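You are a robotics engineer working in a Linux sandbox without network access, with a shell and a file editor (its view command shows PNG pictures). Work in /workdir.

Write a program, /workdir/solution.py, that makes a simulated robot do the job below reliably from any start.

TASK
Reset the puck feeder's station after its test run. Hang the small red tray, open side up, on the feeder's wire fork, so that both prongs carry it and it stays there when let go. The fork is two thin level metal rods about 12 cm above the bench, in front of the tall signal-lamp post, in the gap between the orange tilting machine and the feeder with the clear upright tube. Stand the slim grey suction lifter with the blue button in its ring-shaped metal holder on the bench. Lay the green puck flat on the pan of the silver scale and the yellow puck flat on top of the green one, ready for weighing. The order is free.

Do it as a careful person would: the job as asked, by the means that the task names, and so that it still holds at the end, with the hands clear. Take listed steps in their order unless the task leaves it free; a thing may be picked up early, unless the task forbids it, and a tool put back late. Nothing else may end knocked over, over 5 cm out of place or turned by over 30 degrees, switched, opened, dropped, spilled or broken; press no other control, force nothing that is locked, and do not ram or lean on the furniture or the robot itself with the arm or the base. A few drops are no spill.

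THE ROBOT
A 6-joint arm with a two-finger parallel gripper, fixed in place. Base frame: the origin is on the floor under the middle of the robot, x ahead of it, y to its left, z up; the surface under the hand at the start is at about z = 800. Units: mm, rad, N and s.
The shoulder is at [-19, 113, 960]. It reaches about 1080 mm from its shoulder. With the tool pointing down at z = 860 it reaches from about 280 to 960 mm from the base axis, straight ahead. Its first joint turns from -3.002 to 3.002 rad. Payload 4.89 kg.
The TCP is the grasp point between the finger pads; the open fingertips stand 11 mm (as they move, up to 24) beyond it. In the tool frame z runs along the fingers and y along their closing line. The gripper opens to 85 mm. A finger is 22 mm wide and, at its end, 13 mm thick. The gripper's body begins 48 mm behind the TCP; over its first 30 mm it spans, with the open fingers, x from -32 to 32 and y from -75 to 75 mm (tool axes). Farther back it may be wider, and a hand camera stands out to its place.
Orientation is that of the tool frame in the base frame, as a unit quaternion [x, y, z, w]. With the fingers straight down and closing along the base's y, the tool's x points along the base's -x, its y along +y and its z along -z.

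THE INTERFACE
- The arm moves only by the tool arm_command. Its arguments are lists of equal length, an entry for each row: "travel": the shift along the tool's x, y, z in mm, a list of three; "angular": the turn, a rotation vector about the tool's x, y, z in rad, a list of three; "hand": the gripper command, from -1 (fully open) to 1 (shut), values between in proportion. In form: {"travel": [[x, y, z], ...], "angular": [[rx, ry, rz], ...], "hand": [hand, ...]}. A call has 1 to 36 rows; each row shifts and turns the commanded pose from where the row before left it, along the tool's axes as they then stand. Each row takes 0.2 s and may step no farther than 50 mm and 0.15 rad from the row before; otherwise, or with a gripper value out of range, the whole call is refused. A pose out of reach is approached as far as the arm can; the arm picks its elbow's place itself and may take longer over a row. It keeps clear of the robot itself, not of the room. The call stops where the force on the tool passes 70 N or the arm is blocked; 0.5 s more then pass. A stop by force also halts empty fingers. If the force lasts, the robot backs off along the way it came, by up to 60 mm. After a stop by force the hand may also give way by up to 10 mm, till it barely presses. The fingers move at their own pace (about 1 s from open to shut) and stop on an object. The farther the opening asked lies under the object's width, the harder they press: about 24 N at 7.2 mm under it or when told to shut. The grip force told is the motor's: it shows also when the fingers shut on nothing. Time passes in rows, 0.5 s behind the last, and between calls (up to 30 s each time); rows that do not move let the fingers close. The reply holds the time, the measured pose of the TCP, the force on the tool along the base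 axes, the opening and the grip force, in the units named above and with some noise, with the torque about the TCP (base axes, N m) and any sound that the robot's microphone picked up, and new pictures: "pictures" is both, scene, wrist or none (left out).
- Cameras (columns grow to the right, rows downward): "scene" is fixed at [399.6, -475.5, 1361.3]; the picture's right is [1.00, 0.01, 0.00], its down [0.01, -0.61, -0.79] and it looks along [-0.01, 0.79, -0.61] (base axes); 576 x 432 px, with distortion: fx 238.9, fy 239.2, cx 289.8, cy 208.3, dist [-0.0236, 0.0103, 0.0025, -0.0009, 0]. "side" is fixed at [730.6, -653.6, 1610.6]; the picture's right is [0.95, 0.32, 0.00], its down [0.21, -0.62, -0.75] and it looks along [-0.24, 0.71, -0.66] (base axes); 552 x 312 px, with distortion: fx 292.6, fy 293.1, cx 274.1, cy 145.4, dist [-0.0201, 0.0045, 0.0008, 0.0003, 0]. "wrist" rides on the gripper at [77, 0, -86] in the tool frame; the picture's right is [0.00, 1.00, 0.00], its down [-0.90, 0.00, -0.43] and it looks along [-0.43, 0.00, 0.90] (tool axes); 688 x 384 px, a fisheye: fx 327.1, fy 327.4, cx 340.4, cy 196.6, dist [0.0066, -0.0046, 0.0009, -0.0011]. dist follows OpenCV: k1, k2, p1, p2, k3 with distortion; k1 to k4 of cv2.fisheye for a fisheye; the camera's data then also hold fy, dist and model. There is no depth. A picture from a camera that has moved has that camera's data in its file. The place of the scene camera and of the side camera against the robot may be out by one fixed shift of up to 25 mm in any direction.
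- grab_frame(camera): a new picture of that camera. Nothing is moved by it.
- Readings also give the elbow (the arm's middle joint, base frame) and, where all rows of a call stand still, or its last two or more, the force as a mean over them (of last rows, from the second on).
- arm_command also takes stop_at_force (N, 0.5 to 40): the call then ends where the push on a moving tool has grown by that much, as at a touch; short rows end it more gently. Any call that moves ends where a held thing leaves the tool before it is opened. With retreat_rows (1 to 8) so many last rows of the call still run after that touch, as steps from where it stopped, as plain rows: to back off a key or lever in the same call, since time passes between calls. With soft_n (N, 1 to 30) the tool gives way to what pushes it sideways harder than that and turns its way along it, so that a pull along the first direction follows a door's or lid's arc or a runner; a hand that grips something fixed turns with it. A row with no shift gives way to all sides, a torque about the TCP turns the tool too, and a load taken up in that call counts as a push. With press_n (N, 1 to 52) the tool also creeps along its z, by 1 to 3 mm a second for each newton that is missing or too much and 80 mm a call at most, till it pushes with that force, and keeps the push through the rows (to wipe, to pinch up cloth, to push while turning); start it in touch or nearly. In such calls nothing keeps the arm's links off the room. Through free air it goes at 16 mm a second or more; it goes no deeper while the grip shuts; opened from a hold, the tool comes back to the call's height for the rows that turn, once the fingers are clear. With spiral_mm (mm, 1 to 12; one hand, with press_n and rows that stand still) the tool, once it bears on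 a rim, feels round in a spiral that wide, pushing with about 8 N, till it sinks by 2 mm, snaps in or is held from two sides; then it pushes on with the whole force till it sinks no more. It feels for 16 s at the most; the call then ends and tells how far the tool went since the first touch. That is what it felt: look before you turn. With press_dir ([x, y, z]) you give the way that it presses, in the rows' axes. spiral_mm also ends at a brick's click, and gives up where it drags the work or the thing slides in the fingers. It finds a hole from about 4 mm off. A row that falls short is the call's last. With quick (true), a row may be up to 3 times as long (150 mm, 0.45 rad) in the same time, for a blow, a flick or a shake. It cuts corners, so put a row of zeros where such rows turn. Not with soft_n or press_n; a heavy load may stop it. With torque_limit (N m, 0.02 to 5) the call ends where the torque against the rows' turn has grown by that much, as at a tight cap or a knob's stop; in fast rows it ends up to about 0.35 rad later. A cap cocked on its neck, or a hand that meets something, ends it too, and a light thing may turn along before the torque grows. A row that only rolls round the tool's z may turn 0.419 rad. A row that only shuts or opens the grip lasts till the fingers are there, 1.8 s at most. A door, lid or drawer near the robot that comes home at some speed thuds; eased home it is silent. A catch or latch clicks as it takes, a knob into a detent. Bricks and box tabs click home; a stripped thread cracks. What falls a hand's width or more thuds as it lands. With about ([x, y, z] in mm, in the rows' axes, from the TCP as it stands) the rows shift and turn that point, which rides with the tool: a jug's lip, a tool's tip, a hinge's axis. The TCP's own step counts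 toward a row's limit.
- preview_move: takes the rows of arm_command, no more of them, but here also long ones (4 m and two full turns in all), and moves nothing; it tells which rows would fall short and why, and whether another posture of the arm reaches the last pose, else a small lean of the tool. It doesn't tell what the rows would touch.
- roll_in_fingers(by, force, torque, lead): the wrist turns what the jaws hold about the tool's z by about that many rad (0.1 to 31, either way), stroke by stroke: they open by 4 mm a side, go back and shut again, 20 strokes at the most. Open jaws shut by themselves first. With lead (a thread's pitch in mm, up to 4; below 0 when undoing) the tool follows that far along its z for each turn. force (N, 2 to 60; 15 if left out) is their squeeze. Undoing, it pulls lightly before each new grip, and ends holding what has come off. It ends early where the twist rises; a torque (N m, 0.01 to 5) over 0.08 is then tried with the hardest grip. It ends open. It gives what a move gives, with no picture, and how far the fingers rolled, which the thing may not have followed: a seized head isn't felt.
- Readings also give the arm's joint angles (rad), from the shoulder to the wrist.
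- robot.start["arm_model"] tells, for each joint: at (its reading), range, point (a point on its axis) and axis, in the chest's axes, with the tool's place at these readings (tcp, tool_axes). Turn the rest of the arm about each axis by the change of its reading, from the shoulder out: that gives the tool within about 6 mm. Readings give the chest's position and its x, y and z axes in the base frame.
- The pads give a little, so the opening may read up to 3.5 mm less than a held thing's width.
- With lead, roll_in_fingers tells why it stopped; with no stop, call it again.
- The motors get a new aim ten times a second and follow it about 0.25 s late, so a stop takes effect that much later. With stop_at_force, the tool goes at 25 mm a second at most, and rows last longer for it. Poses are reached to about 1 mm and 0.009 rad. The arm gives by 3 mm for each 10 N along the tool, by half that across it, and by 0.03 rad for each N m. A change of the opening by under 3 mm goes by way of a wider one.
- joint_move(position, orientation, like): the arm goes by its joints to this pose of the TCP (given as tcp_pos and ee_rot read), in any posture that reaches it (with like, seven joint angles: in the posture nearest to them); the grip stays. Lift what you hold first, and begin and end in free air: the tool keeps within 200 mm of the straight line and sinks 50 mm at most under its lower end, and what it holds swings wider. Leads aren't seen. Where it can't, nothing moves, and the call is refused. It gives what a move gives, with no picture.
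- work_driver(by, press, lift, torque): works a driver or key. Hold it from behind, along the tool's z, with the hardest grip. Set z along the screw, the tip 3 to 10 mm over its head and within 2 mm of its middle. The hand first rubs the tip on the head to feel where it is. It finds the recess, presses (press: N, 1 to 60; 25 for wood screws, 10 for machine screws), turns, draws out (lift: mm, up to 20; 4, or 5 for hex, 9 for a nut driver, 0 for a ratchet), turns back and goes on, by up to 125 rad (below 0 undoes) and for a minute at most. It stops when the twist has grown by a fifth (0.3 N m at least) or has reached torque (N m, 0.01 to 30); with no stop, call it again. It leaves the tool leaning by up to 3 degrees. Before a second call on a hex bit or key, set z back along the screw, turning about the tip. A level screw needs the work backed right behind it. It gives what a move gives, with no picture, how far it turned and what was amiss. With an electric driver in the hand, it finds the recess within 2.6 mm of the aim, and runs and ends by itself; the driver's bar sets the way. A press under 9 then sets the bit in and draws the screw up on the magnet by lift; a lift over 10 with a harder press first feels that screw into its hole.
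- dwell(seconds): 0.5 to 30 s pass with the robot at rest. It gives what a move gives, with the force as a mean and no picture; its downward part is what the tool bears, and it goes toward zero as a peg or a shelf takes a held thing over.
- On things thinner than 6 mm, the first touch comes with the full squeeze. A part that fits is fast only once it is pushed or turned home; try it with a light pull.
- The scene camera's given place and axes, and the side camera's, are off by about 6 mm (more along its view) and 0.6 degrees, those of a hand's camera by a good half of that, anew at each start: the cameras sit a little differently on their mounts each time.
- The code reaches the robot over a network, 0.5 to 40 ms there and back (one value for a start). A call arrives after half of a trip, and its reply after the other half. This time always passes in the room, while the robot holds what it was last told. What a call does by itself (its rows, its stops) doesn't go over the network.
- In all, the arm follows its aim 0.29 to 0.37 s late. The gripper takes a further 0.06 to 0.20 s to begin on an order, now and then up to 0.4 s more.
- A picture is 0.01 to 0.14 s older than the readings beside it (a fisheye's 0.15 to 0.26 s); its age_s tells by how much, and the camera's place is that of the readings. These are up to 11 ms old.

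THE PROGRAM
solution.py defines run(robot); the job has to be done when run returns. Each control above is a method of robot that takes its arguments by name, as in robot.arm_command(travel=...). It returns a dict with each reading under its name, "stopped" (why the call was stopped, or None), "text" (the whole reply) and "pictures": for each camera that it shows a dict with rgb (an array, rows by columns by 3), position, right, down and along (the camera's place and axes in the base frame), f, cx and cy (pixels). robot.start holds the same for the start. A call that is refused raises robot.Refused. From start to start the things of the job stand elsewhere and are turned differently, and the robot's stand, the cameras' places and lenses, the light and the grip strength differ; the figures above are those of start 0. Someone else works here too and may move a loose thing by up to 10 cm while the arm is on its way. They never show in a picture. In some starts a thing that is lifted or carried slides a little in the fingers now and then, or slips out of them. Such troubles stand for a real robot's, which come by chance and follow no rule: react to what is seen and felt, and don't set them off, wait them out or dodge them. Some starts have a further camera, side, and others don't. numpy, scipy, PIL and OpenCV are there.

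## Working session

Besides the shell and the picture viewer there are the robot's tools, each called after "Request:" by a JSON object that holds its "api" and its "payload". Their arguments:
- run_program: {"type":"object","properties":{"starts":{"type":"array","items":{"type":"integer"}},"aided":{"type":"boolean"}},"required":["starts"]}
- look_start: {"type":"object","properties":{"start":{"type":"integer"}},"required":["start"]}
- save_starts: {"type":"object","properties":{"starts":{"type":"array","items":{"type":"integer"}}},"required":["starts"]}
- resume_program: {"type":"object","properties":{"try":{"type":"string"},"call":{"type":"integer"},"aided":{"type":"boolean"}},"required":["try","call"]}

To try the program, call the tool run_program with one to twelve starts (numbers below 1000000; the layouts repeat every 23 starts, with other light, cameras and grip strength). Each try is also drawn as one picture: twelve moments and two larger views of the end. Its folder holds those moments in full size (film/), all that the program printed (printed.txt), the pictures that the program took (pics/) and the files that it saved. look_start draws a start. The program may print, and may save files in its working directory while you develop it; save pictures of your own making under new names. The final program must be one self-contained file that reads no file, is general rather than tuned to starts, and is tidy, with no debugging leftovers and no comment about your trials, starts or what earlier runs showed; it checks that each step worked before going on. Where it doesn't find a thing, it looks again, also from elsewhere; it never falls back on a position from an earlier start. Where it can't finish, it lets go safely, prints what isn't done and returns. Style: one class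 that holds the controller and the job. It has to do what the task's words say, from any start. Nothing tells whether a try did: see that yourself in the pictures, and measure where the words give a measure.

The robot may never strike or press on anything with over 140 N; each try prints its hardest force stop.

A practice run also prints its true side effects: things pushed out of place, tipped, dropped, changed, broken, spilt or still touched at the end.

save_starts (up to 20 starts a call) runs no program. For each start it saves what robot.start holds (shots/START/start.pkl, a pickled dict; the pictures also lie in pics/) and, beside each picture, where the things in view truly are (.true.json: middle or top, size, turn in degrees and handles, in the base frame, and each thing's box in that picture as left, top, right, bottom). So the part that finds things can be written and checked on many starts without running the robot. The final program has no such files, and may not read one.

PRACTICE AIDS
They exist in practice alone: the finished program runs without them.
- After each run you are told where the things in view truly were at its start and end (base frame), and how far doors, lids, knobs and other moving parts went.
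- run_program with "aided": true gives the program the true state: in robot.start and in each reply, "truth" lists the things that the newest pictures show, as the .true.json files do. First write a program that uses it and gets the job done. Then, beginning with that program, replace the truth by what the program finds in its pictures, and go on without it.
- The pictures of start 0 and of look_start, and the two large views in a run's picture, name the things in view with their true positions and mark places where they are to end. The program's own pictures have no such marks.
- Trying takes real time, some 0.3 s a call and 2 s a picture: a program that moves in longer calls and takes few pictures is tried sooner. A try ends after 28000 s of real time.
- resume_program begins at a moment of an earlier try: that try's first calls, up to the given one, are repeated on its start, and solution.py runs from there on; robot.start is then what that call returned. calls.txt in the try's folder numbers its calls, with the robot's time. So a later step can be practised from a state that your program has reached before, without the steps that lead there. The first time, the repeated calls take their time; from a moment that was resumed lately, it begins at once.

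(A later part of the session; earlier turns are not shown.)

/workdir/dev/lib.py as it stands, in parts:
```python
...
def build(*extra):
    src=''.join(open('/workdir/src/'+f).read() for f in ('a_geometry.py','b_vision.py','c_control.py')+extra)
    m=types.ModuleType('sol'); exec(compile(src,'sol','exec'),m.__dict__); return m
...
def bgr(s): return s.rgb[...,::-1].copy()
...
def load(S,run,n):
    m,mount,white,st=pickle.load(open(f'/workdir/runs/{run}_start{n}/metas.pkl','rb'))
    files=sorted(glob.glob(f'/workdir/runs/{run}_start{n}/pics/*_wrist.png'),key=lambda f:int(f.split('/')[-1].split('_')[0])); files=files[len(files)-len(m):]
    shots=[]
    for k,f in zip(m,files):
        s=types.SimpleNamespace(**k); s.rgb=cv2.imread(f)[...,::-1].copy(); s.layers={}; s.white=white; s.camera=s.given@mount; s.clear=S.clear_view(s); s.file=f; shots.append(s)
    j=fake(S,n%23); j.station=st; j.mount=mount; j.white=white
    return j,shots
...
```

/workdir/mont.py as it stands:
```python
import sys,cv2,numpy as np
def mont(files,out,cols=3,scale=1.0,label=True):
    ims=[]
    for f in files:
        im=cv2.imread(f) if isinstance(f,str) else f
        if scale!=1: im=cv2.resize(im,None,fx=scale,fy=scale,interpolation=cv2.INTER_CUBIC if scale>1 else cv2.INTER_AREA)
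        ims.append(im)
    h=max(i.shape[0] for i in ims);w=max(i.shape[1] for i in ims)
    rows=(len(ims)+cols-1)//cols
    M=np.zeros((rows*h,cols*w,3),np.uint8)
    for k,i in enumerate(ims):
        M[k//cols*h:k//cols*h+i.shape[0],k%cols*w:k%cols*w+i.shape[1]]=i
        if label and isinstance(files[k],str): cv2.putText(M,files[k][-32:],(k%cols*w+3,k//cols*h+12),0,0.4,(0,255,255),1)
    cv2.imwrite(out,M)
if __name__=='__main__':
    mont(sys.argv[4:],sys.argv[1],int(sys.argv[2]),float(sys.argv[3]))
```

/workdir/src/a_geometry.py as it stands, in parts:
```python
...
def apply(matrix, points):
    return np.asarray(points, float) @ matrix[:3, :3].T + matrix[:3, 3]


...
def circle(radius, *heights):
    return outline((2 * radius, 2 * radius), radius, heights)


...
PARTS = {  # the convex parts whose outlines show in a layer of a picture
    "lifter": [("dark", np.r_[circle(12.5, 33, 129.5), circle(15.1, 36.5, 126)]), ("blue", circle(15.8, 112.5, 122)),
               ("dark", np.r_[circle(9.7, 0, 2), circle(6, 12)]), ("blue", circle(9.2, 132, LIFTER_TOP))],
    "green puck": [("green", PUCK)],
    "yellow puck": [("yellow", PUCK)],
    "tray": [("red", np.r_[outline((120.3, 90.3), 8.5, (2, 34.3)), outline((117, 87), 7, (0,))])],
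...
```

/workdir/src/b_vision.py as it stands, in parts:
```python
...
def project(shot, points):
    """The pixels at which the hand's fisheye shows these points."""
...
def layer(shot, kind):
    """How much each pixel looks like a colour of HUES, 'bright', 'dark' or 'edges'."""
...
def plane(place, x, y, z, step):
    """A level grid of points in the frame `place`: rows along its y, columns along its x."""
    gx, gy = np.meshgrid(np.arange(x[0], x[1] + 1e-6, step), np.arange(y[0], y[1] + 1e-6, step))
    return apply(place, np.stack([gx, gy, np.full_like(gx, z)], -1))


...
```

```bash
cd /workdir; cat src/b_vision.py | head -420
```

```text
# ---------------------------------------------------------------- pictures

HUES = {  # middle and half range of the hue in degrees, least saturation
    "red": (355, 10, 0.35), "orange": (17, 11, 0.5), "yellow": (47, 14, 0.4),
    "green": (138, 24, 0.18), "blue": (208, 22, 0.4),
}


def project(shot, points):
    """The pixels at which the hand's fisheye shows these points."""
    local = (np.asarray(points, float) - shot.camera[:3, 3]) @ shot.camera[:3, :3]
    across = np.hypot(local[..., 0], local[..., 1]) + 1e-9
    angle = np.arctan2(across, local[..., 2])
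    bent = angle * np.polyval([*shot.dist[::-1], 1], np.minimum(angle, 1.3) ** 2)
    return local[..., :2] * (bent / across)[..., None] * shot.focal + shot.centre


def local_rays(shot, pixels):
    """The directions of pixels in the camera's own axes."""
    flat = (np.asarray(pixels, float) - shot.centre) / shot.focal
    bent = angle = np.linalg.norm(flat, axis=-1, keepdims=True) + 1e-9
    for _ in range(4):
        angle = bent / np.polyval([*shot.dist[::-1], 1], angle ** 2)
    return np.concatenate([flat / bent * np.sin(angle), np.cos(angle)], -1)


def sample(image, pixels):
    """The image's values at these pixels, and zero outside it."""
    pixels = np.asarray(pixels, np.float32)
    grid = pixels.reshape(-1, pixels.shape[-2], 2)
    return cv2.remap(image, grid, None, cv2.INTER_LINEAR).reshape(pixels.shape[:-1])


def clear_view(shot):
    """1 where the picture shows the room, 0 on the hand and outside the lens's circle."""
    mask = np.zeros(shot.rgb.shape[:2], np.uint8)
    cv2.circle(mask, tuple(int(c) for c in shot.centre), int(1.06 * shot.focal[0]), 1, -1)
    half, tip = shot.opening / 2, finger_reach(shot.opening)
    parts = [((-11, 11), (half, half + 9), (tip - 38, tip)),
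             ((-14, 14), (half + 1, half + 15), (tip - 46, tip - 24)),
             ((-20, 20), (half + 1, half + 33), (tip - 72, tip - 44)),
             ((-20, 20), (2, half + 10), (-90, tip - 62)),
             ((-7, 7), (60, 79), (-95, -35))]
    for side, bounds in itertools.product((-1, 1), parts):
        corners = np.array(list(itertools.product(*bounds))) * (1, side, 1)
        pixels = project(shot, apply(shot.tool, corners))
        cv2.fillConvexPoly(mask, cv2.convexHull(np.round(pixels).astype(np.int32)), 0)
    return cv2.erode(mask, np.ones((9, 9), np.uint8), borderValue=0).astype(np.float32)


def white_level(shots):
    """The colour of the bright grey bench, to take out exposure and colour cast."""
    pixels = np.concatenate([shot.rgb[shot.clear > 0][::7] for shot in shots]).astype(np.float32)
    top = pixels.max(1)
    return np.median(pixels[(top > np.median(top)) & (top < 245) & (np.ptp(pixels, axis=1) < 0.3 * top)], axis=0)


def layer(shot, kind):
    """How much each pixel looks like a colour of HUES, 'bright', 'dark' or 'edges'."""
    if kind not in shot.layers:
        rgb = shot.rgb.astype(np.float32) / shot.white
        if kind == "bright":
            image = rgb.mean(2)
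        elif kind == "dark":
            image = np.clip(1 - rgb.max(2), 0, 1)
        elif kind == "edges":
            grey = np.log(cv2.GaussianBlur(rgb.mean(2), (0, 0), 0.8) + 0.15)
            image = np.clip(np.hypot(cv2.Sobel(grey, -1, 1, 0), cv2.Sobel(grey, -1, 0, 1)) * 2 - 0.15, 0, 1)
        else:
            hue, saturation, value = cv2.split(cv2.cvtColor(cv2.GaussianBlur(rgb, (0, 0), 0.6), cv2.COLOR_RGB2HSV))
            middle, span, least = HUES[kind]
            off = np.abs((hue - middle + 180) % 360 - 180)
            core = ((off < span) & (saturation > least) & (value > 0.17)).astype(np.uint8)
            chroma = saturation * value * (off < span + 12)
            near = cv2.dilate(chroma * core, np.ones((5, 5), np.uint8))
            image = np.clip(chroma / np.maximum(near, 0.1), 0, 1) * (near > 0)
        shot.layers[kind] = image.astype(np.float32)
    return shot.layers[kind]


def mean_over(shots, kind, points, least=1):
    """A layer's mean over the pictures that show these points, and how many do."""
    total = count = 0
    for shot in shots:
        pixels = project(shot, points)
        seen = sample(shot.clear, pixels)
        total, count = total + seen * sample(layer(shot, kind), pixels), count + seen
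    return total / np.maximum(count, least), count


def plane(place, x, y, z, step):
    """A level grid of points in the frame `place`: rows along its y, columns along its x."""
    gx, gy = np.meshgrid(np.arange(x[0], x[1] + 1e-6, step), np.arange(y[0], y[1] + 1e-6, step))
    return apply(place, np.stack([gx, gy, np.full_like(gx, z)], -1))


def slot_heading(shots):
    """The direction across the bench's slots, away from the robot."""
    angles, weights = [], []
    for shot in shots:
        grid = plane(frame(shot.camera[:3, 3] * (1, 1, 0)), (-350, 350), (-350, 350), BENCH, 2.0)
        pixels = project(shot, grid)
        image = cv2.GaussianBlur(sample(layer(shot, "bright"), pixels), (0, 0), 1.0)
        seen = cv2.erode(sample(shot.clear, pixels), np.ones((9, 9), np.uint8)) > 0.9
        slope = cv2.Scharr(image, -1, 1, 0) + 1j * cv2.Scharr(image, -1, 0, 1)
        doubled = cv2.blur((slope ** 2).real, (9, 9)) + 1j * cv2.blur((slope ** 2).imag, (9, 9))
        angles.append(np.angle(doubled[seen]))
        weights.append(np.sqrt(np.abs(doubled[seen])))
    angles, weights = np.concatenate(angles), np.concatenate(weights)
    counts, edges = np.histogram(angles, 90, (-np.pi, np.pi), weights=weights)
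    best = edges[counts.argmax()] + np.pi / 90
    for width in (6 * DEG, 4 * DEG, 3 * DEG, 3 * DEG):
        off = wrap(angles - best)
        best += np.average(off, weights=weights * np.exp(-(off / width) ** 2))
    return wrap(best) / 2


def mount_error(shots):
    """How the hand camera truly sits against its given place, from features seen in several pictures."""
    sift = cv2.SIFT_create(contrastThreshold=0.015, enable_precise_upscale=True)
    features = []
    for shot in shots:
        grey = np.clip(150 * layer(shot, "bright"), 0, 255).astype(np.uint8)
        keys, codes = sift.detectAndCompute(grey, cv2.erode(shot.clear, np.ones((9, 9))).astype(np.uint8))
        features.append((local_rays(shot, [key.pt for key in keys]), np.sqrt(codes / codes.sum(1, keepdims=True))))
    places = np.array([shot.given for shot in shots])
    matches = []
    for (i, (rays_i, codes_i)), (j, (rays_j, codes_j)) in itertools.combinations(enumerate(features), 2):
        unlike = 1 - codes_i @ codes_j.T
        partner, (best, second) = unlike.argmin(1), np.partition(unlike, 1, axis=1)[:, :2].T
        u, v = rays_i @ places[i, :3, :3].T, rays_j[partner] @ places[j, :3, :3].T
        base, normal = places[j, :3, 3] - places[i, :3, 3], np.cross(u, v)
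        spread = np.linalg.norm(normal, axis=1) + 1e-9
        ranges = np.array([(np.cross(base, w) * normal).sum(1) / spread ** 2 for w in (v, u)])
        good = ((unlike.argmin(0)[partner] == np.arange(len(u))) & (best < 0.7 * second) & (spread > 0.08)
                & (ranges.min(0) > 100) & (ranges.max(0) < 900) & (np.abs(normal @ base) < 20 * spread)
                & (places[i, 2, 3] + ranges[0] * u[:, 2] > BENCH - 20))
        matches += [(i, j, *rays_i[k], *rays_j[partner[k]], np.hypot(*ranges[:, k])) for k in np.flatnonzero(good)]
    if len(matches) < 40:
        return np.eye(4)
    matches = np.array(matches)
    first, second = matches[:, :2].astype(int).T

    def misses(error):
        true = places @ frame(error[:3], error[3:])
        u = np.einsum("nij,nj->ni", true[first, :3, :3], matches[:, 2:5])
        v = np.einsum("nij,nj->ni", true[second, :3, :3], matches[:, 5:8])
        gap = ((true[second, :3, 3] - true[first, :3, 3]) * unit(np.cross(u, v))).sum(1)
        return np.r_[gap / matches[:, 8] / 0.001, error[:3] / 4, error[3:] / 0.007]

    error = np.zeros(6)
    for scale in (5, 2, 1):
        error = least_squares(misses, error, loss="cauchy", f_scale=scale, x_scale=[1] * 3 + [0.003] * 3).x
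    return frame(error[:3], error[3:])


def stencil(size, radius, step, bands, turn=0.0):
    """A filter that weighs bands (from, to, weight) of the distance outward from a rounded rectangle."""
    reach = step * np.ceil((np.hypot(*size) / 2 + bands[-1][1]) / step)
    grid = plane(frame(turn=(0, 0, -turn)), (-reach, reach), (-reach, reach), 0, step)
    outward = distance_to(prism(np.eye(4), (*size, 1e4), radius), grid)
    masks = [(outward >= low) & (outward < high) for low, high, _ in bands]
    return sum(band[2] * mask / mask.sum() for band, mask in zip(bands, masks)).astype(np.float32)


def best_match(image, grid, kernel):
    """The point of the grid at which a filter answers most, and that answer."""
    answer = cv2.filter2D(image.astype(np.float32), -1, kernel)
    row, column = np.unravel_index(answer.argmax(), answer.shape)
    near = np.s_[max(row - 2, 0):row + 3, max(column - 2, 0):column + 3]
    weights = np.maximum(answer[near] - np.median(answer[near]), 1e-9)
    return np.average(grid[near].reshape(-1, 3), 0, weights.ravel()), answer.max()


def holder_ring(shots, station, reach, step):
    """The middle of the holder's bright rim, and how plainly it shows."""
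    x, y, _ = HOLDER_AT
    grid = plane(station, (x - reach, x + reach), (y - reach, y + reach), BENCH + HOLDER_RIM, step)
    bright, _ = mean_over(shots, "bright", grid)
    ring = stencil((2 * HOLDER_BORE,) * 2, HOLDER_BORE, step, [(-5, -1, -0.6), (0.5, 3.5, 1), (5, 9, -0.4)])
    return best_match(bright, grid, ring)


def in_sight(shot, points, screens):
    """Which points none of these solids hides from the camera."""
    rays = points[:, None] + unit(shot.camera[:3, 3] - points)[:, None] * np.geomspace(4, 140, 16)[:, None]
    return np.all([distance_to(solid, rays).min(1) > 0 for solid in screens], axis=0)


def outline_edges(shot, kind, body, place, reach, screens):
    """Points of a convex body's outline, their normals, and the nearby edge pixels (nan where none shows)."""
    sight = apply(place, body) - shot.camera[:3, 3]
    ahead = unit(sight.mean(0))
    flat = sight @ np.linalg.svd(ahead[None])[2][1:].T / np.maximum(sight @ ahead, 1)[:, None]
    order = cv2.convexHull(flat.astype(np.float32), returnPoints=False).ravel()
    order = np.r_[order, order[0]]
    along = np.r_[0, np.cumsum(np.linalg.norm(np.diff(flat[order], axis=0), axis=1))]
    marks = np.linspace(0, along[-1], int(np.clip(along[-1] * shot.focal[0] / 3, 16, 120)), endpoint=False)
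    points = np.stack([np.interp(marks, along, column) for column in body[order].T], -1)
    pixels = project(shot, apply(place, points))
    normals = unit(np.roll(pixels, 1, 0) - np.roll(pixels, -1, 0))[:, ::-1] * (1, -1)
    normals *= np.sign((normals * (pixels - pixels.mean(0))).sum())
    steps = np.arange(-reach - 2, reach + 2.1, 0.5)
    probes = pixels[:, None] + steps[:, None] * normals[:, None]
    seen = (sample(shot.clear, probes).min(1) > 0.9) & in_sight(shot, apply(place, points), screens)
    values = sample(layer(shot, kind), probes)
    drop = cv2.filter2D(values, -1, np.array([[1, 1, 1, 1, 0, -1, -1, -1, -1]], np.float32) / 4)[:, 3:-3]
    steps = steps[3:-3]
    peak = (drop * (1 - 0.3 * np.abs(steps) / reach))[:, 1:-1].argmax(1) + 1
    before, top, after = (drop[np.arange(len(peak)), peak + k] for k in (-1, 0, 1))
    offset = steps[peak] + np.clip(0.25 * (before - after) / np.minimum(before - 2 * top + after, -1e-6), -0.5, 0.5)
    offset[top < 0.15] = np.nan
    return points[seen], normals[seen], (pixels + offset[:, None] * normals)[seen]


def fit_outline(shots, name, place, pivot, spread, screens=()):
    """Fit a thing's outline to the pictures, starting from `place`.

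    `spread` holds its likely shifts along and turns about the axes of `pivot`; zero holds one fixed.
    Returns the pose and the share of the outline in view that lies on an edge.
    """
    spread, relative = np.array(spread, float), np.linalg.inv(pivot) @ place
    basis = np.diag(spread)[spread > 0]
    values = np.zeros(len(basis))

    def pose_of(values):
        change = values @ basis
        return pivot @ frame(change[:3], change[3:]) @ relative

    def misses(values):
        pose = pose_of(values)
        return np.concatenate([((project(shot, apply(pose, points)) - edges) * normals).sum(1)
                               for shot, points, normals, edges in found])

    def costs(values):
        off = np.nan_to_num(misses(values))
        return np.r_[off / (1 + (3 * off / reach) ** 2) ** 0.35, values]

    ranges = [np.linalg.norm(shot.camera[:3, 3] - place[:3, 3]) for shot in shots]
    middle = apply(place, [(0, 0, SIZES[name][0][2] / 2)])
    hidden = [sample(shot.clear, project(shot, middle))[0] < 0.5 for shot in shots]
    shots = [shots[k] for k in np.lexsort((ranges, hidden))[:5]]
    zoom = max(250 / min(ranges), 1)
    for reach in np.round(np.array([12, 7, 4, 2]) * zoom):
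        own = [placed(pose_of(values), LIFTER_BODY)] if name == "lifter" else []
        found = [(shot, *outline_edges(shot, kind, body, pose_of(values), reach, [*screens, *own]))
                 for shot in shots for kind, body in PARTS[name]]
        values = least_squares(costs, values, max_nfev=10).x
    hits = np.abs(misses(values)) < 1.5 * zoom
    return pose_of(values), hits.sum() / max(len(hits), 25)


def flat_matches(shots, kind, name, bands, area, height, turn_step=15):
    """For each turn of a level thing at this height: how well it shows in a layer, and the pose of its middle."""
    size, radius = SIZES[name]
    grid = plane(*area, BENCH + height, 4.0)
    image, _ = mean_over(shots, kind, grid, least=min(len(shots), 2))
    found = []
    for turn in np.arange(0, 180, turn_step) * DEG if size[0] != size[1] else [0.0]:
        middle, answer = best_match(image, grid, stencil(size[:2], radius, 4.0, bands, turn))
        found.append((answer, frame(middle, (0, 0, turn + heading_of(area[0])))))
    return sorted(found, key=lambda match: -match[0])


def find_scale(shots, area):
    """The scale is a smooth plate among the slots; its y points away from the display and the tare button."""
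    answer, place = flat_matches(shots, "edges", "scale", [(-200, -6, -1.5), (-3, 3, 1)], area, SCALE_SIZE[2], 5)[0]
    ends = [mean_over(shots, "edges", plane(place, (-70, 70), (y - 14, y + 14), 0, 2.0))[0].mean() for y in (-86, 86)]
    turn = np.pi if ends[1] > ends[0] else 0.0
    return place @ frame((0, 0, -SCALE_SIZE[2]), (0, 0, turn)) if answer > 0.35 else None


def flat_guesses(shots, name, area, supports):
    """Likely poses of a flat coloured thing at each height that it may rest at, at well different turns."""
    middle, found = 0.7 * SIZES[name][0][2], []
    for support in supports:
        kept = []
        for answer, place in flat_matches(shots, PARTS[name][0][0], name, [(-100, -2, 1), (6, 18, -1)], area,
                                          support + middle):
            if answer > 0.25 and all(abs(place[:3, 0] @ other[:3, 0]) < 0.8 for _, other in kept):
                kept.append((answer, place @ frame((0, 0, -middle))))
        found += kept
    return [place for _, place in sorted(found, key=lambda match: -match[0])]


def distinct(found, count):
    """The best few poses of (score, pose) pairs that lie well apart."""
    kept = []
    for _, place in sorted(found, key=lambda match: -match[0]):
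        if len(kept) < count and all(np.linalg.norm((place - other)[:3, 2:] * (50, 1)) > 15 for other in kept):
            kept.append(place)
    return kept


def standing_guesses(shots, area):
    """Likely poses of the upright lifter: a blue spot on top of a slim dark body."""
    spot_filter = stencil((18, 18), 9, 3.0, [(-9, -1, 1), (5, 15, -1)])
    probes = np.array([[(0, side, z) for z in (45, 62, 80, 98)] for side in (-8, 0, 8)])
    found = []
    for foot in (0, SEAT_HEIGHT):
        grid = plane(*area, BENCH + foot + LIFTER_TOP, 3.0)
        spot = cv2.filter2D(mean_over(shots, "blue", grid, least=min(len(shots), 2))[0], -1, spot_filter).ravel()
        best = np.argsort(spot)[-500:]
        feet = grid.reshape(-1, 3)[best] - (0, 0, LIFTER_TOP)
        dark, _ = mean_over(shots, "dark", feet[:, None, None] + probes)
        band, _ = mean_over(shots, "blue", feet + (0, 0, LIFTER_BAND))
        scores = spot[best] * (dark.mean(2).min(1) + dark.mean(1).min(1)) * (1 + band)
        found += [(scores[k], frame(feet[k])) for k in np.argsort(scores)[-60:]]
    return distinct(found, 3)


def lying_guesses(shots, area):
    """Likely poses of the fallen lifter: from a blue stripe a smooth dark body leads to a thin neck and a black cup."""
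    step, turns, found = 2.0, np.arange(0, 360, 3) * DEG, []
    stripe_filter = stencil((10, 10), 5, step, [(-5, 0, 1), (4, 12, -1)])
    for height, slope in ((16, 0.0), (28, -0.14), (27, 0.25)):
        lift = slope * (LIFTER_BAND - LIFTER_TOP / 2)
        grid = plane(*area, BENCH + height + lift, step)
        blue, _ = mean_over(shots, "blue", grid + (0, 0, LIFTER_RADIUS - 2))
        dark, _ = mean_over(shots, "dark", grid + (0, 0, 2 - lift))
        rows, columns = np.unravel_index(np.argsort(-cv2.filter2D(blue, -1, stripe_filter), None)[:400], blue.shape)

        def probe(image, along, aside):
            offsets = (np.array(along)[:, None] - LIFTER_BAND + 1j * np.array(aside)).ravel() / step
            spots = (columns + 1j * rows)[:, None, None] + np.exp(1j * turns)[:, None] * offsets
            values = [sample(image, np.stack([part.real, part.imag], -1)) for part in np.array_split(spots, 4)]
            return np.concatenate(values).reshape(len(rows), len(turns), len(along), len(aside))

        body = probe(dark, range(42, 95, 5), (-10, -3, 3, 10))
        rough = np.abs(np.diff(body, axis=2)).mean((2, 3))
        cup = probe(dark, (2, 6), (-4, 4)).mean((2, 3)) - probe(dark, (16, 22, 28), (0,)).mean((2, 3))
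        stripe = probe(blue, (116, 120), (-9, 0, 9)).mean(2).min(2) - probe(blue, (80, 103), (-9, 0, 9)).mean(2).max(2)
        scores = np.maximum(stripe, 0) * (np.minimum(body.mean(2).min(2), 0.4) - 3 * rough + 0.3 * cup)
        for spot, turn in zip(*np.unravel_index(np.argsort(-scores, None)[:50], scores.shape)):
            band = frame(grid[rows[spot], columns[spot]], (0, 0, turns[turn] + heading_of(area[0])))
            found.append((scores[spot, turn], band @ frame(turn=(0, np.pi / 2 - slope, 0)) @ frame((0, 0, -LIFTER_BAND))))
    return distinct(found, 3)


def prong_offset(shots, station):
    """How far along the station's x the fork's two bright rods lie from where they are expected, or None."""
    grid = plane(station, (-60, 60), (-54, 20), PRONG_TOP - 0.5, 0.5)
    profile = np.median(mean_over(shots, "bright", grid)[0], 0)
    across = np.linspace(-60, 60, len(profile))
    offsets = np.arange(-20, 20, 0.25)
    rods = [np.interp(offsets + x, across, profile) for x in PRONG_X * np.array([[-1], [1]]).repeat(3) + (0, -4, 4) * 2]
    ridges = np.minimum(rods[0] - (rods[1] + rods[2]) / 2, rods[3] - (rods[4] + rods[5]) / 2)
    return offsets[ridges.argmax()] if ridges.max() > 0.07 else None


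def rim_guesses(shots, name, area):
    """Poses of a puck that stands on its rim, facing every way, where its colour shows best."""
    answer, middle = flat_matches(shots, PARTS[name][0][0], name, [(-100, -12, 1), (6, 18, -1)], area, PUCK_RADIUS)[0]
    upended = frame(turn=(0, np.pi / 2, 0)) @ frame((0, 0, -PUCK_HEIGHT / 2))
    return [middle @ frame(turn=(0, 0, turn * DEG)) @ upended for turn in range(0, 180, 30) if answer > 0.25]


def guesses_for(shots, name, area, last):
    """Likely poses of a thing, the likeliest first.  With `last`, it is taken to rest as it did there."""
    if last is not None and (name == "lifter" or slant_of(last) > 4 * DEG):
        yield last
    if name == "lifter":
        yield from standing_guesses(shots, area)
        yield from lying_guesses(shots, area)
        return
    yield from flat_guesses(shots, name, area, SUPPORTS[name] if last is None else [last[2, 3] - BENCH])
    if "puck" in name and last is None:
        yield from rim_guesses(shots, name, area)


def shares_of(name):
    """The share of a thing's outline that has to show, and the share that leaves no doubt."""
    return (0.36, 0.47) if name == "lifter" else (0.5, 0.8)


def find_thing(shots, name, area, screens, last=None):
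    """A thing's pose as these pictures show it, or None; a usual rest is preferred to a slanting one."""
    if name == "scale":
        return find_scale(shots, area)
    enough, plain = shares_of(name)
    best, best_score = None, 0.0
    for guess in guesses_for(shots, name, area, last):
        pivot = frame(middle_of(name, guess))
        place, share = fit_outline(shots, name, guess, pivot, (8, 8, 0, 0, 0, 0.15), screens)
        fits = [(place, share, 0.0)]
        if last is None and share < 0.85:
            fits.append((*fit_outline(shots, name, place, pivot, (8, 8, 8, 0.15, 0.15, 0.15), screens), 0.1))
        for place, share, handicap in fits:
            if share > enough and share - handicap > best_score:
                best, best_score = place, share - handicap
        if best_score > plain:
            break
    return best
```

```bash
cd /workdir; cat dev/lib.py; cat dev/log.py; ls runs/023_start111; ls runs/023_start111/pics | head -30
```

```text
import sys,pickle,types,numpy as np,cv2,json,glob
sys.path.insert(0,'/workdir')
def build(*extra):
    src=''.join(open('/workdir/src/'+f).read() for f in ('a_geometry.py','b_vision.py','c_control.py')+extra)
    m=types.ModuleType('sol'); exec(compile(src,'sol','exec'),m.__dict__); return m
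from mont import mont
def bgr(s): return s.rgb[...,::-1].copy()
import tab2
def fake(S,n):
    class R:
        def __init__(s,st): s.start=st
        def dwell(s,**k): return s.start
        def grab_frame(s,**k): return s.start
        def preview_move(s,**k): return {}
    j=S.StationReset(R(pickle.load(open(f'/workdir/shots/{n}/start.pkl','rb'))))
    o,a,_=tab2.station(n); j.station=S.frame(np.r_[o,0],(0,0,a)); return j
STARTS=[1,3,4,5,7,11,12,13,17,19,21,32]
def survey(S,n,run='011',cal=True):
    import os
    A,B,F,rough=pickle.load(open(f'/workdir/runs/{run}_start{n}/survey.pkl','rb'))
    j=fake(S,n); w=S.white_level(A+B)
    for s in A+B+F: s.white=w; s.layers={}; s.clear=S.clear_view(s)
    f=f'/workdir/runs/{run}_start{n}/mount.npy'
    if not os.path.exists(f): np.save(f,S.mount_error(A+B))
    j.mount=np.load(f); j.white=w
    if cal:
        for s in A+B+F: s.camera=s.given@j.mount
    return j,A,B,F
def rgb_over(S,shots,pts):
    out=[]
    for s in shots:
        p=S.project(s,pts); m=S.sample(s.clear,p)
        out.append((cv2.remap(s.rgb,p.astype(np.float32),None,cv2.INTER_CUBIC)*(0.3+0.7*m[...,None])).astype(np.uint8)[::-1,:,::-1])
    return out
def load(S,run,n):
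    m,mount,white,st=pickle.load(open(f'/workdir/runs/{run}_start{n}/metas.pkl','rb'))
    files=sorted(glob.glob(f'/workdir/runs/{run}_start{n}/pics/*_wrist.png'),key=lambda f:int(f.split('/')[-1].split('_')[0])); files=files[len(files)-len(m):]
    shots=[]
    for k,f in zip(m,files):
        s=types.SimpleNamespace(**k); s.rgb=cv2.imread(f)[...,::-1].copy(); s.layers={}; s.white=white; s.camera=s.given@mount; s.clear=S.clear_view(s); s.file=f; shots.append(s)
    j=fake(S,n%23); j.station=st; j.mount=mount; j.white=white
    return j,shots
def from_station(S,j,p):
    return np.r_[j.at(*p[:3]),S.heading_of(j.station)+p[3]*S.DEG,p[4]*S.DEG]
def nearest(S,j,pose,opening,k=4):
    b=S.hand_balls(opening); c=S.apply(S.tool_frame(pose),b[:,:3]); r=b[:,3]
    e,ac,ar=j.posture(pose[None]); c=np.r_[c,ac[0]]; r=np.r_[r,ar]; out=[]
    for name,(pl,h,rad) in S.FIXTURES.items():
        d=S.distance_to((j.station@pl,h,rad),c)-r; i=d.argmin(); out.append((round(float(d[i]),1),name,b[i].round().tolist() if i<len(b) else 'arm%d'%(i-len(b))))
    return sorted(out)[:k]


def run(robot):
    import pickle,time,traceback
    np.set_printoptions(suppress=True,linewidth=220,precision=1)
    out=open('log.txt','w'); state=dict(truth=[],clock=0,n=0,rep=None,calls=0); metas=[]
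    def log(*a): print('%4d %6.1f'%(state['calls'],state['clock']),*a,file=out,flush=True)
    class Rob:
        Refused=robot.Refused; start=robot.start
        def __getattr__(s,k):
            def f(**kw):
                r=getattr(robot,k)(**kw); state['calls']+=1
                if k=='grab_frame': state['truth']=r.get('truth') or []; state['n']+=1
                if 'clock' in r: state['clock']=r['clock']
                if 'wrist_force' in r:
                    state['rep']=r
                    extra=[l for l in r['text'].split('\n') if l.split(':')[0] not in('clock','tcp_pos','ee_rot','wrist_force','moment','width','finger_force','joint angles','elbow','chest position','chest axes','mean force',"joints allow a turn about the tool's z of")]
                    if any('as much as was asked' not in l for l in extra) or (r['stopped'] and kw.get('stop_at_force')!=3): log('   !',k,r['tcp_pos'],'F',r['wrist_force'],'w',r['width'],' | '.join(extra)[:220])
                if k=='preview_move' and 'row' in str(r.get('would fall short')): log('   preview',r['text'][-150:])
                return r
            return f
    TN={'tray':'catch tray','lifter':'suction lifter','green puck':'puck','yellow puck':'puck','scale':'bench scale','block tray':'block tray'}
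    def vs(name,P):
        c=apply(P,(0,0,64.5)) if name=='lifter' else middle_of(name,P)
        tt=[t for t in state['truth'] if t['name']==TN[name]]
        s='at %s slant %.1f'%(c,slant_of(P)/DEG)
        if tt:
            t=min(tt,key=lambda t:np.linalg.norm(t['centre']-c)); s+=' ERR %s true tilt %s'%(c-t['centre'],t.get('tilt'))
            if name=='tray': s+=' yawerr %.1f'%(wrap(2*(heading_of(P)-(t['yaw']+90)*DEG))/2/DEG)
        return s
    G=globals(); fo=G['fit_outline']; shares=[]
    def fo2(*a):
        r=fo(*a); shares.append(round(r[1],2)); return r
    G['fit_outline']=fo2
    class J(StationReset):
        def st(s,p=None):
            p=s.pose if p is None else p
            return np.r_[apply(np.linalg.inv(s.station),p[:3]),(p[3]-heading_of(s.station))/DEG,p[4]/DEG] if s.station is not None else p
        def snap(s):
            sh=super().snap(); sh.n=state['n']-1
            metas.append(dict({k:v for k,v in vars(sh).items() if k not in('rgb','layers','clear')},held=s.held,in_hand=s.in_hand,things=dict(s.things),truth=state['truth'],station=s.station))
            return sh
        def note(s,name,shots,near=None):
            shares.clear(); r=super().note(name,shots,near)
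            log('note',name,'pics',shots[0].n,'-',shots[-1].n,'shares',list(map(float,shares)),vs(name,s.things[name]) if r else 'NOT FOUND'); return r
        def measure_grip(s):
            shares.clear(); old=s.in_hand
            try: sh=super().measure_grip()
            finally: log('grip',s.held,'pic',state['n']-1,'shares',len(shares),list(map(float,shares[:3])),max(shares,default=0))
            d=s.in_hand@np.linalg.inv(old)
            log('     moved',d[:3,3],Rotation.from_matrix(d[:3,:3]).as_rotvec()/DEG,vs(s.held,s.tool@s.in_hand),'| before:',vs(s.held,s.tool@old).split('ERR')[-1]); return sh
        def lower(s,seat,slack=5.0):
            r=super().lower(seat,slack); log('lower',r,'dz %.1f'%(s.pose[2]-seat[2]),s.st(),'F',state['rep']['wrist_force']); return r
        def pick(s,name,direct):
            log('PICK',name,direct)
            if not super().pick(name,direct): log('no room'); return False
            d=s.grip_bias; log('picked',s.st(),'w',s.opening,'F',state['rep']['wrist_force'],state['rep']['finger_force'],'bias',d[:3,3],Rotation.from_matrix(d[:3,:3]).as_rotvec()/DEG,'share %.2f'%s.grip_share); return True
        def check_grip(s,name):
            r=super().check_grip(name)
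            if not r: log('BAD GRIP w',s.opening,s.grip_share,s.grip_bias[:3,3])
            return r
        def release(s,skip=()):
            super().release(skip); log('released',s.st())
        def find_fork(s):
            super().find_fork(); tt=[t for t in state['truth'] if 'fork' in t['name']]; log('fork',s.fork,s.fork-tt[0]['top'] if tt else '','mount',s.mount[:3,3])
        def attempt(s,action,*a):
            def act(*a):
                try: action(*a)
                except Exception as e: log('TROUBLE',e,s.st(),[f.name for f in traceback.extract_tb(e.__traceback__)][1:]); raise
            return super().attempt(act,*a)
    j=J(Rob())
    try: (G.get('main') or J.run)(j)
    finally:
        log('END cpu %.0f pics %d'%(time.process_time(),state['n'])); pickle.dump((metas,j.mount,j.white,j.station),open('metas.pkl','wb'))
calls.txt
film
film.png
log.txt
metas.pkl
pics
printed.txt
solution.py
000_scene.json
000_scene.png
000_side.json
000_side.png
000_wrist.json
000_wrist.png
003_wrist.json
003_wrist.png
008_wrist.json
008_wrist.png
012_wrist.json
012_wrist.png
017_wrist.json
017_wrist.png
023_wrist.json
023_wrist.png
027_wrist.json
027_wrist.png
032_wrist.json
032_wrist.png
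036_wrist.json
036_wrist.png
041_wrist.json
041_wrist.png
046_wrist.json
046_wrist.png
050_wrist.json
050_wrist.png
056_wrist.json
056_wrist.png
```

```bash
cd /workdir; cat > /tmp/a.py <<'E'
import sys; sys.path.insert(0,'/workdir/dev')
from lib import *
S=build(); j,sh=load(S,'023',111)
ims=[]
for k in (18,19):
    s=sh[k]; im=bgr(s)
    P=sh[21].things['tray']
    for kind,body in S.PARTS['tray']:
        for p in S.project(s,S.apply(P,body)): cv2.circle(im,(int(p[0]),int(p[1])),1,(0,255,0),-1)
    ims.append(im); ims.append(cv2.cvtColor((255*S.layer(s,'red')*(0.3+0.7*s.clear)).astype(np.uint8),cv2.COLOR_GRAY2BGR))
cv2.imwrite('/tmp/a.png',np.vstack([np.hstack(ims[:2]),np.hstack(ims[2:])]))
print(j.white)
s=sh[18]
rgb=s.rgb.astype(np.float32)/s.white
hsv=cv2.cvtColor(cv2.GaussianBlur(rgb,(0,0),0.6),cv2.COLOR_RGB2HSV)
pts=S.project(s,S.apply(P,S.plane(np.eye(4),(-30,30),(-15,15),5,15).reshape(-1,3))).astype(int)
for p in pts: print(p,s.rgb[p[1],p[0]],hsv[p[1],p[0]].round(2))
E
python3 /tmp/a.py
```

```text
[165. 164. 162.]
[379 150] [121  33  35] [358.27   0.73   0.73]
[377 162] [146  37  38] [358.95   0.75   0.89]
[375 173] [176  39  42] [358.54   0.77   1.07]
[373 183] [175  38  42] [358.12   0.78   1.06]
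[371 192] [164  35  39] [358.11   0.78   0.99]
[401 151] [113  31  32] [358.69   0.72   0.69]
[398 163] [141  35  37] [358.59   0.75   0.87]
[395 174] [199  43  48] [357.99   0.78   1.21]
[392 183] [198  44  47] [358.57   0.78   1.2 ]
[389 192] [184  40  42] [358.87   0.78   1.12]
[423 151] [105  30  31] [358.91   0.72   0.63]
[418 163] [134  32  34] [358.56   0.75   0.82]
[414 174] [209  43  48] [358.21   0.79   1.26]
[410 184] [205  43  47] [358.29   0.79   1.24]
[407 192] [192  41  44] [358.4    0.79   1.16]
```

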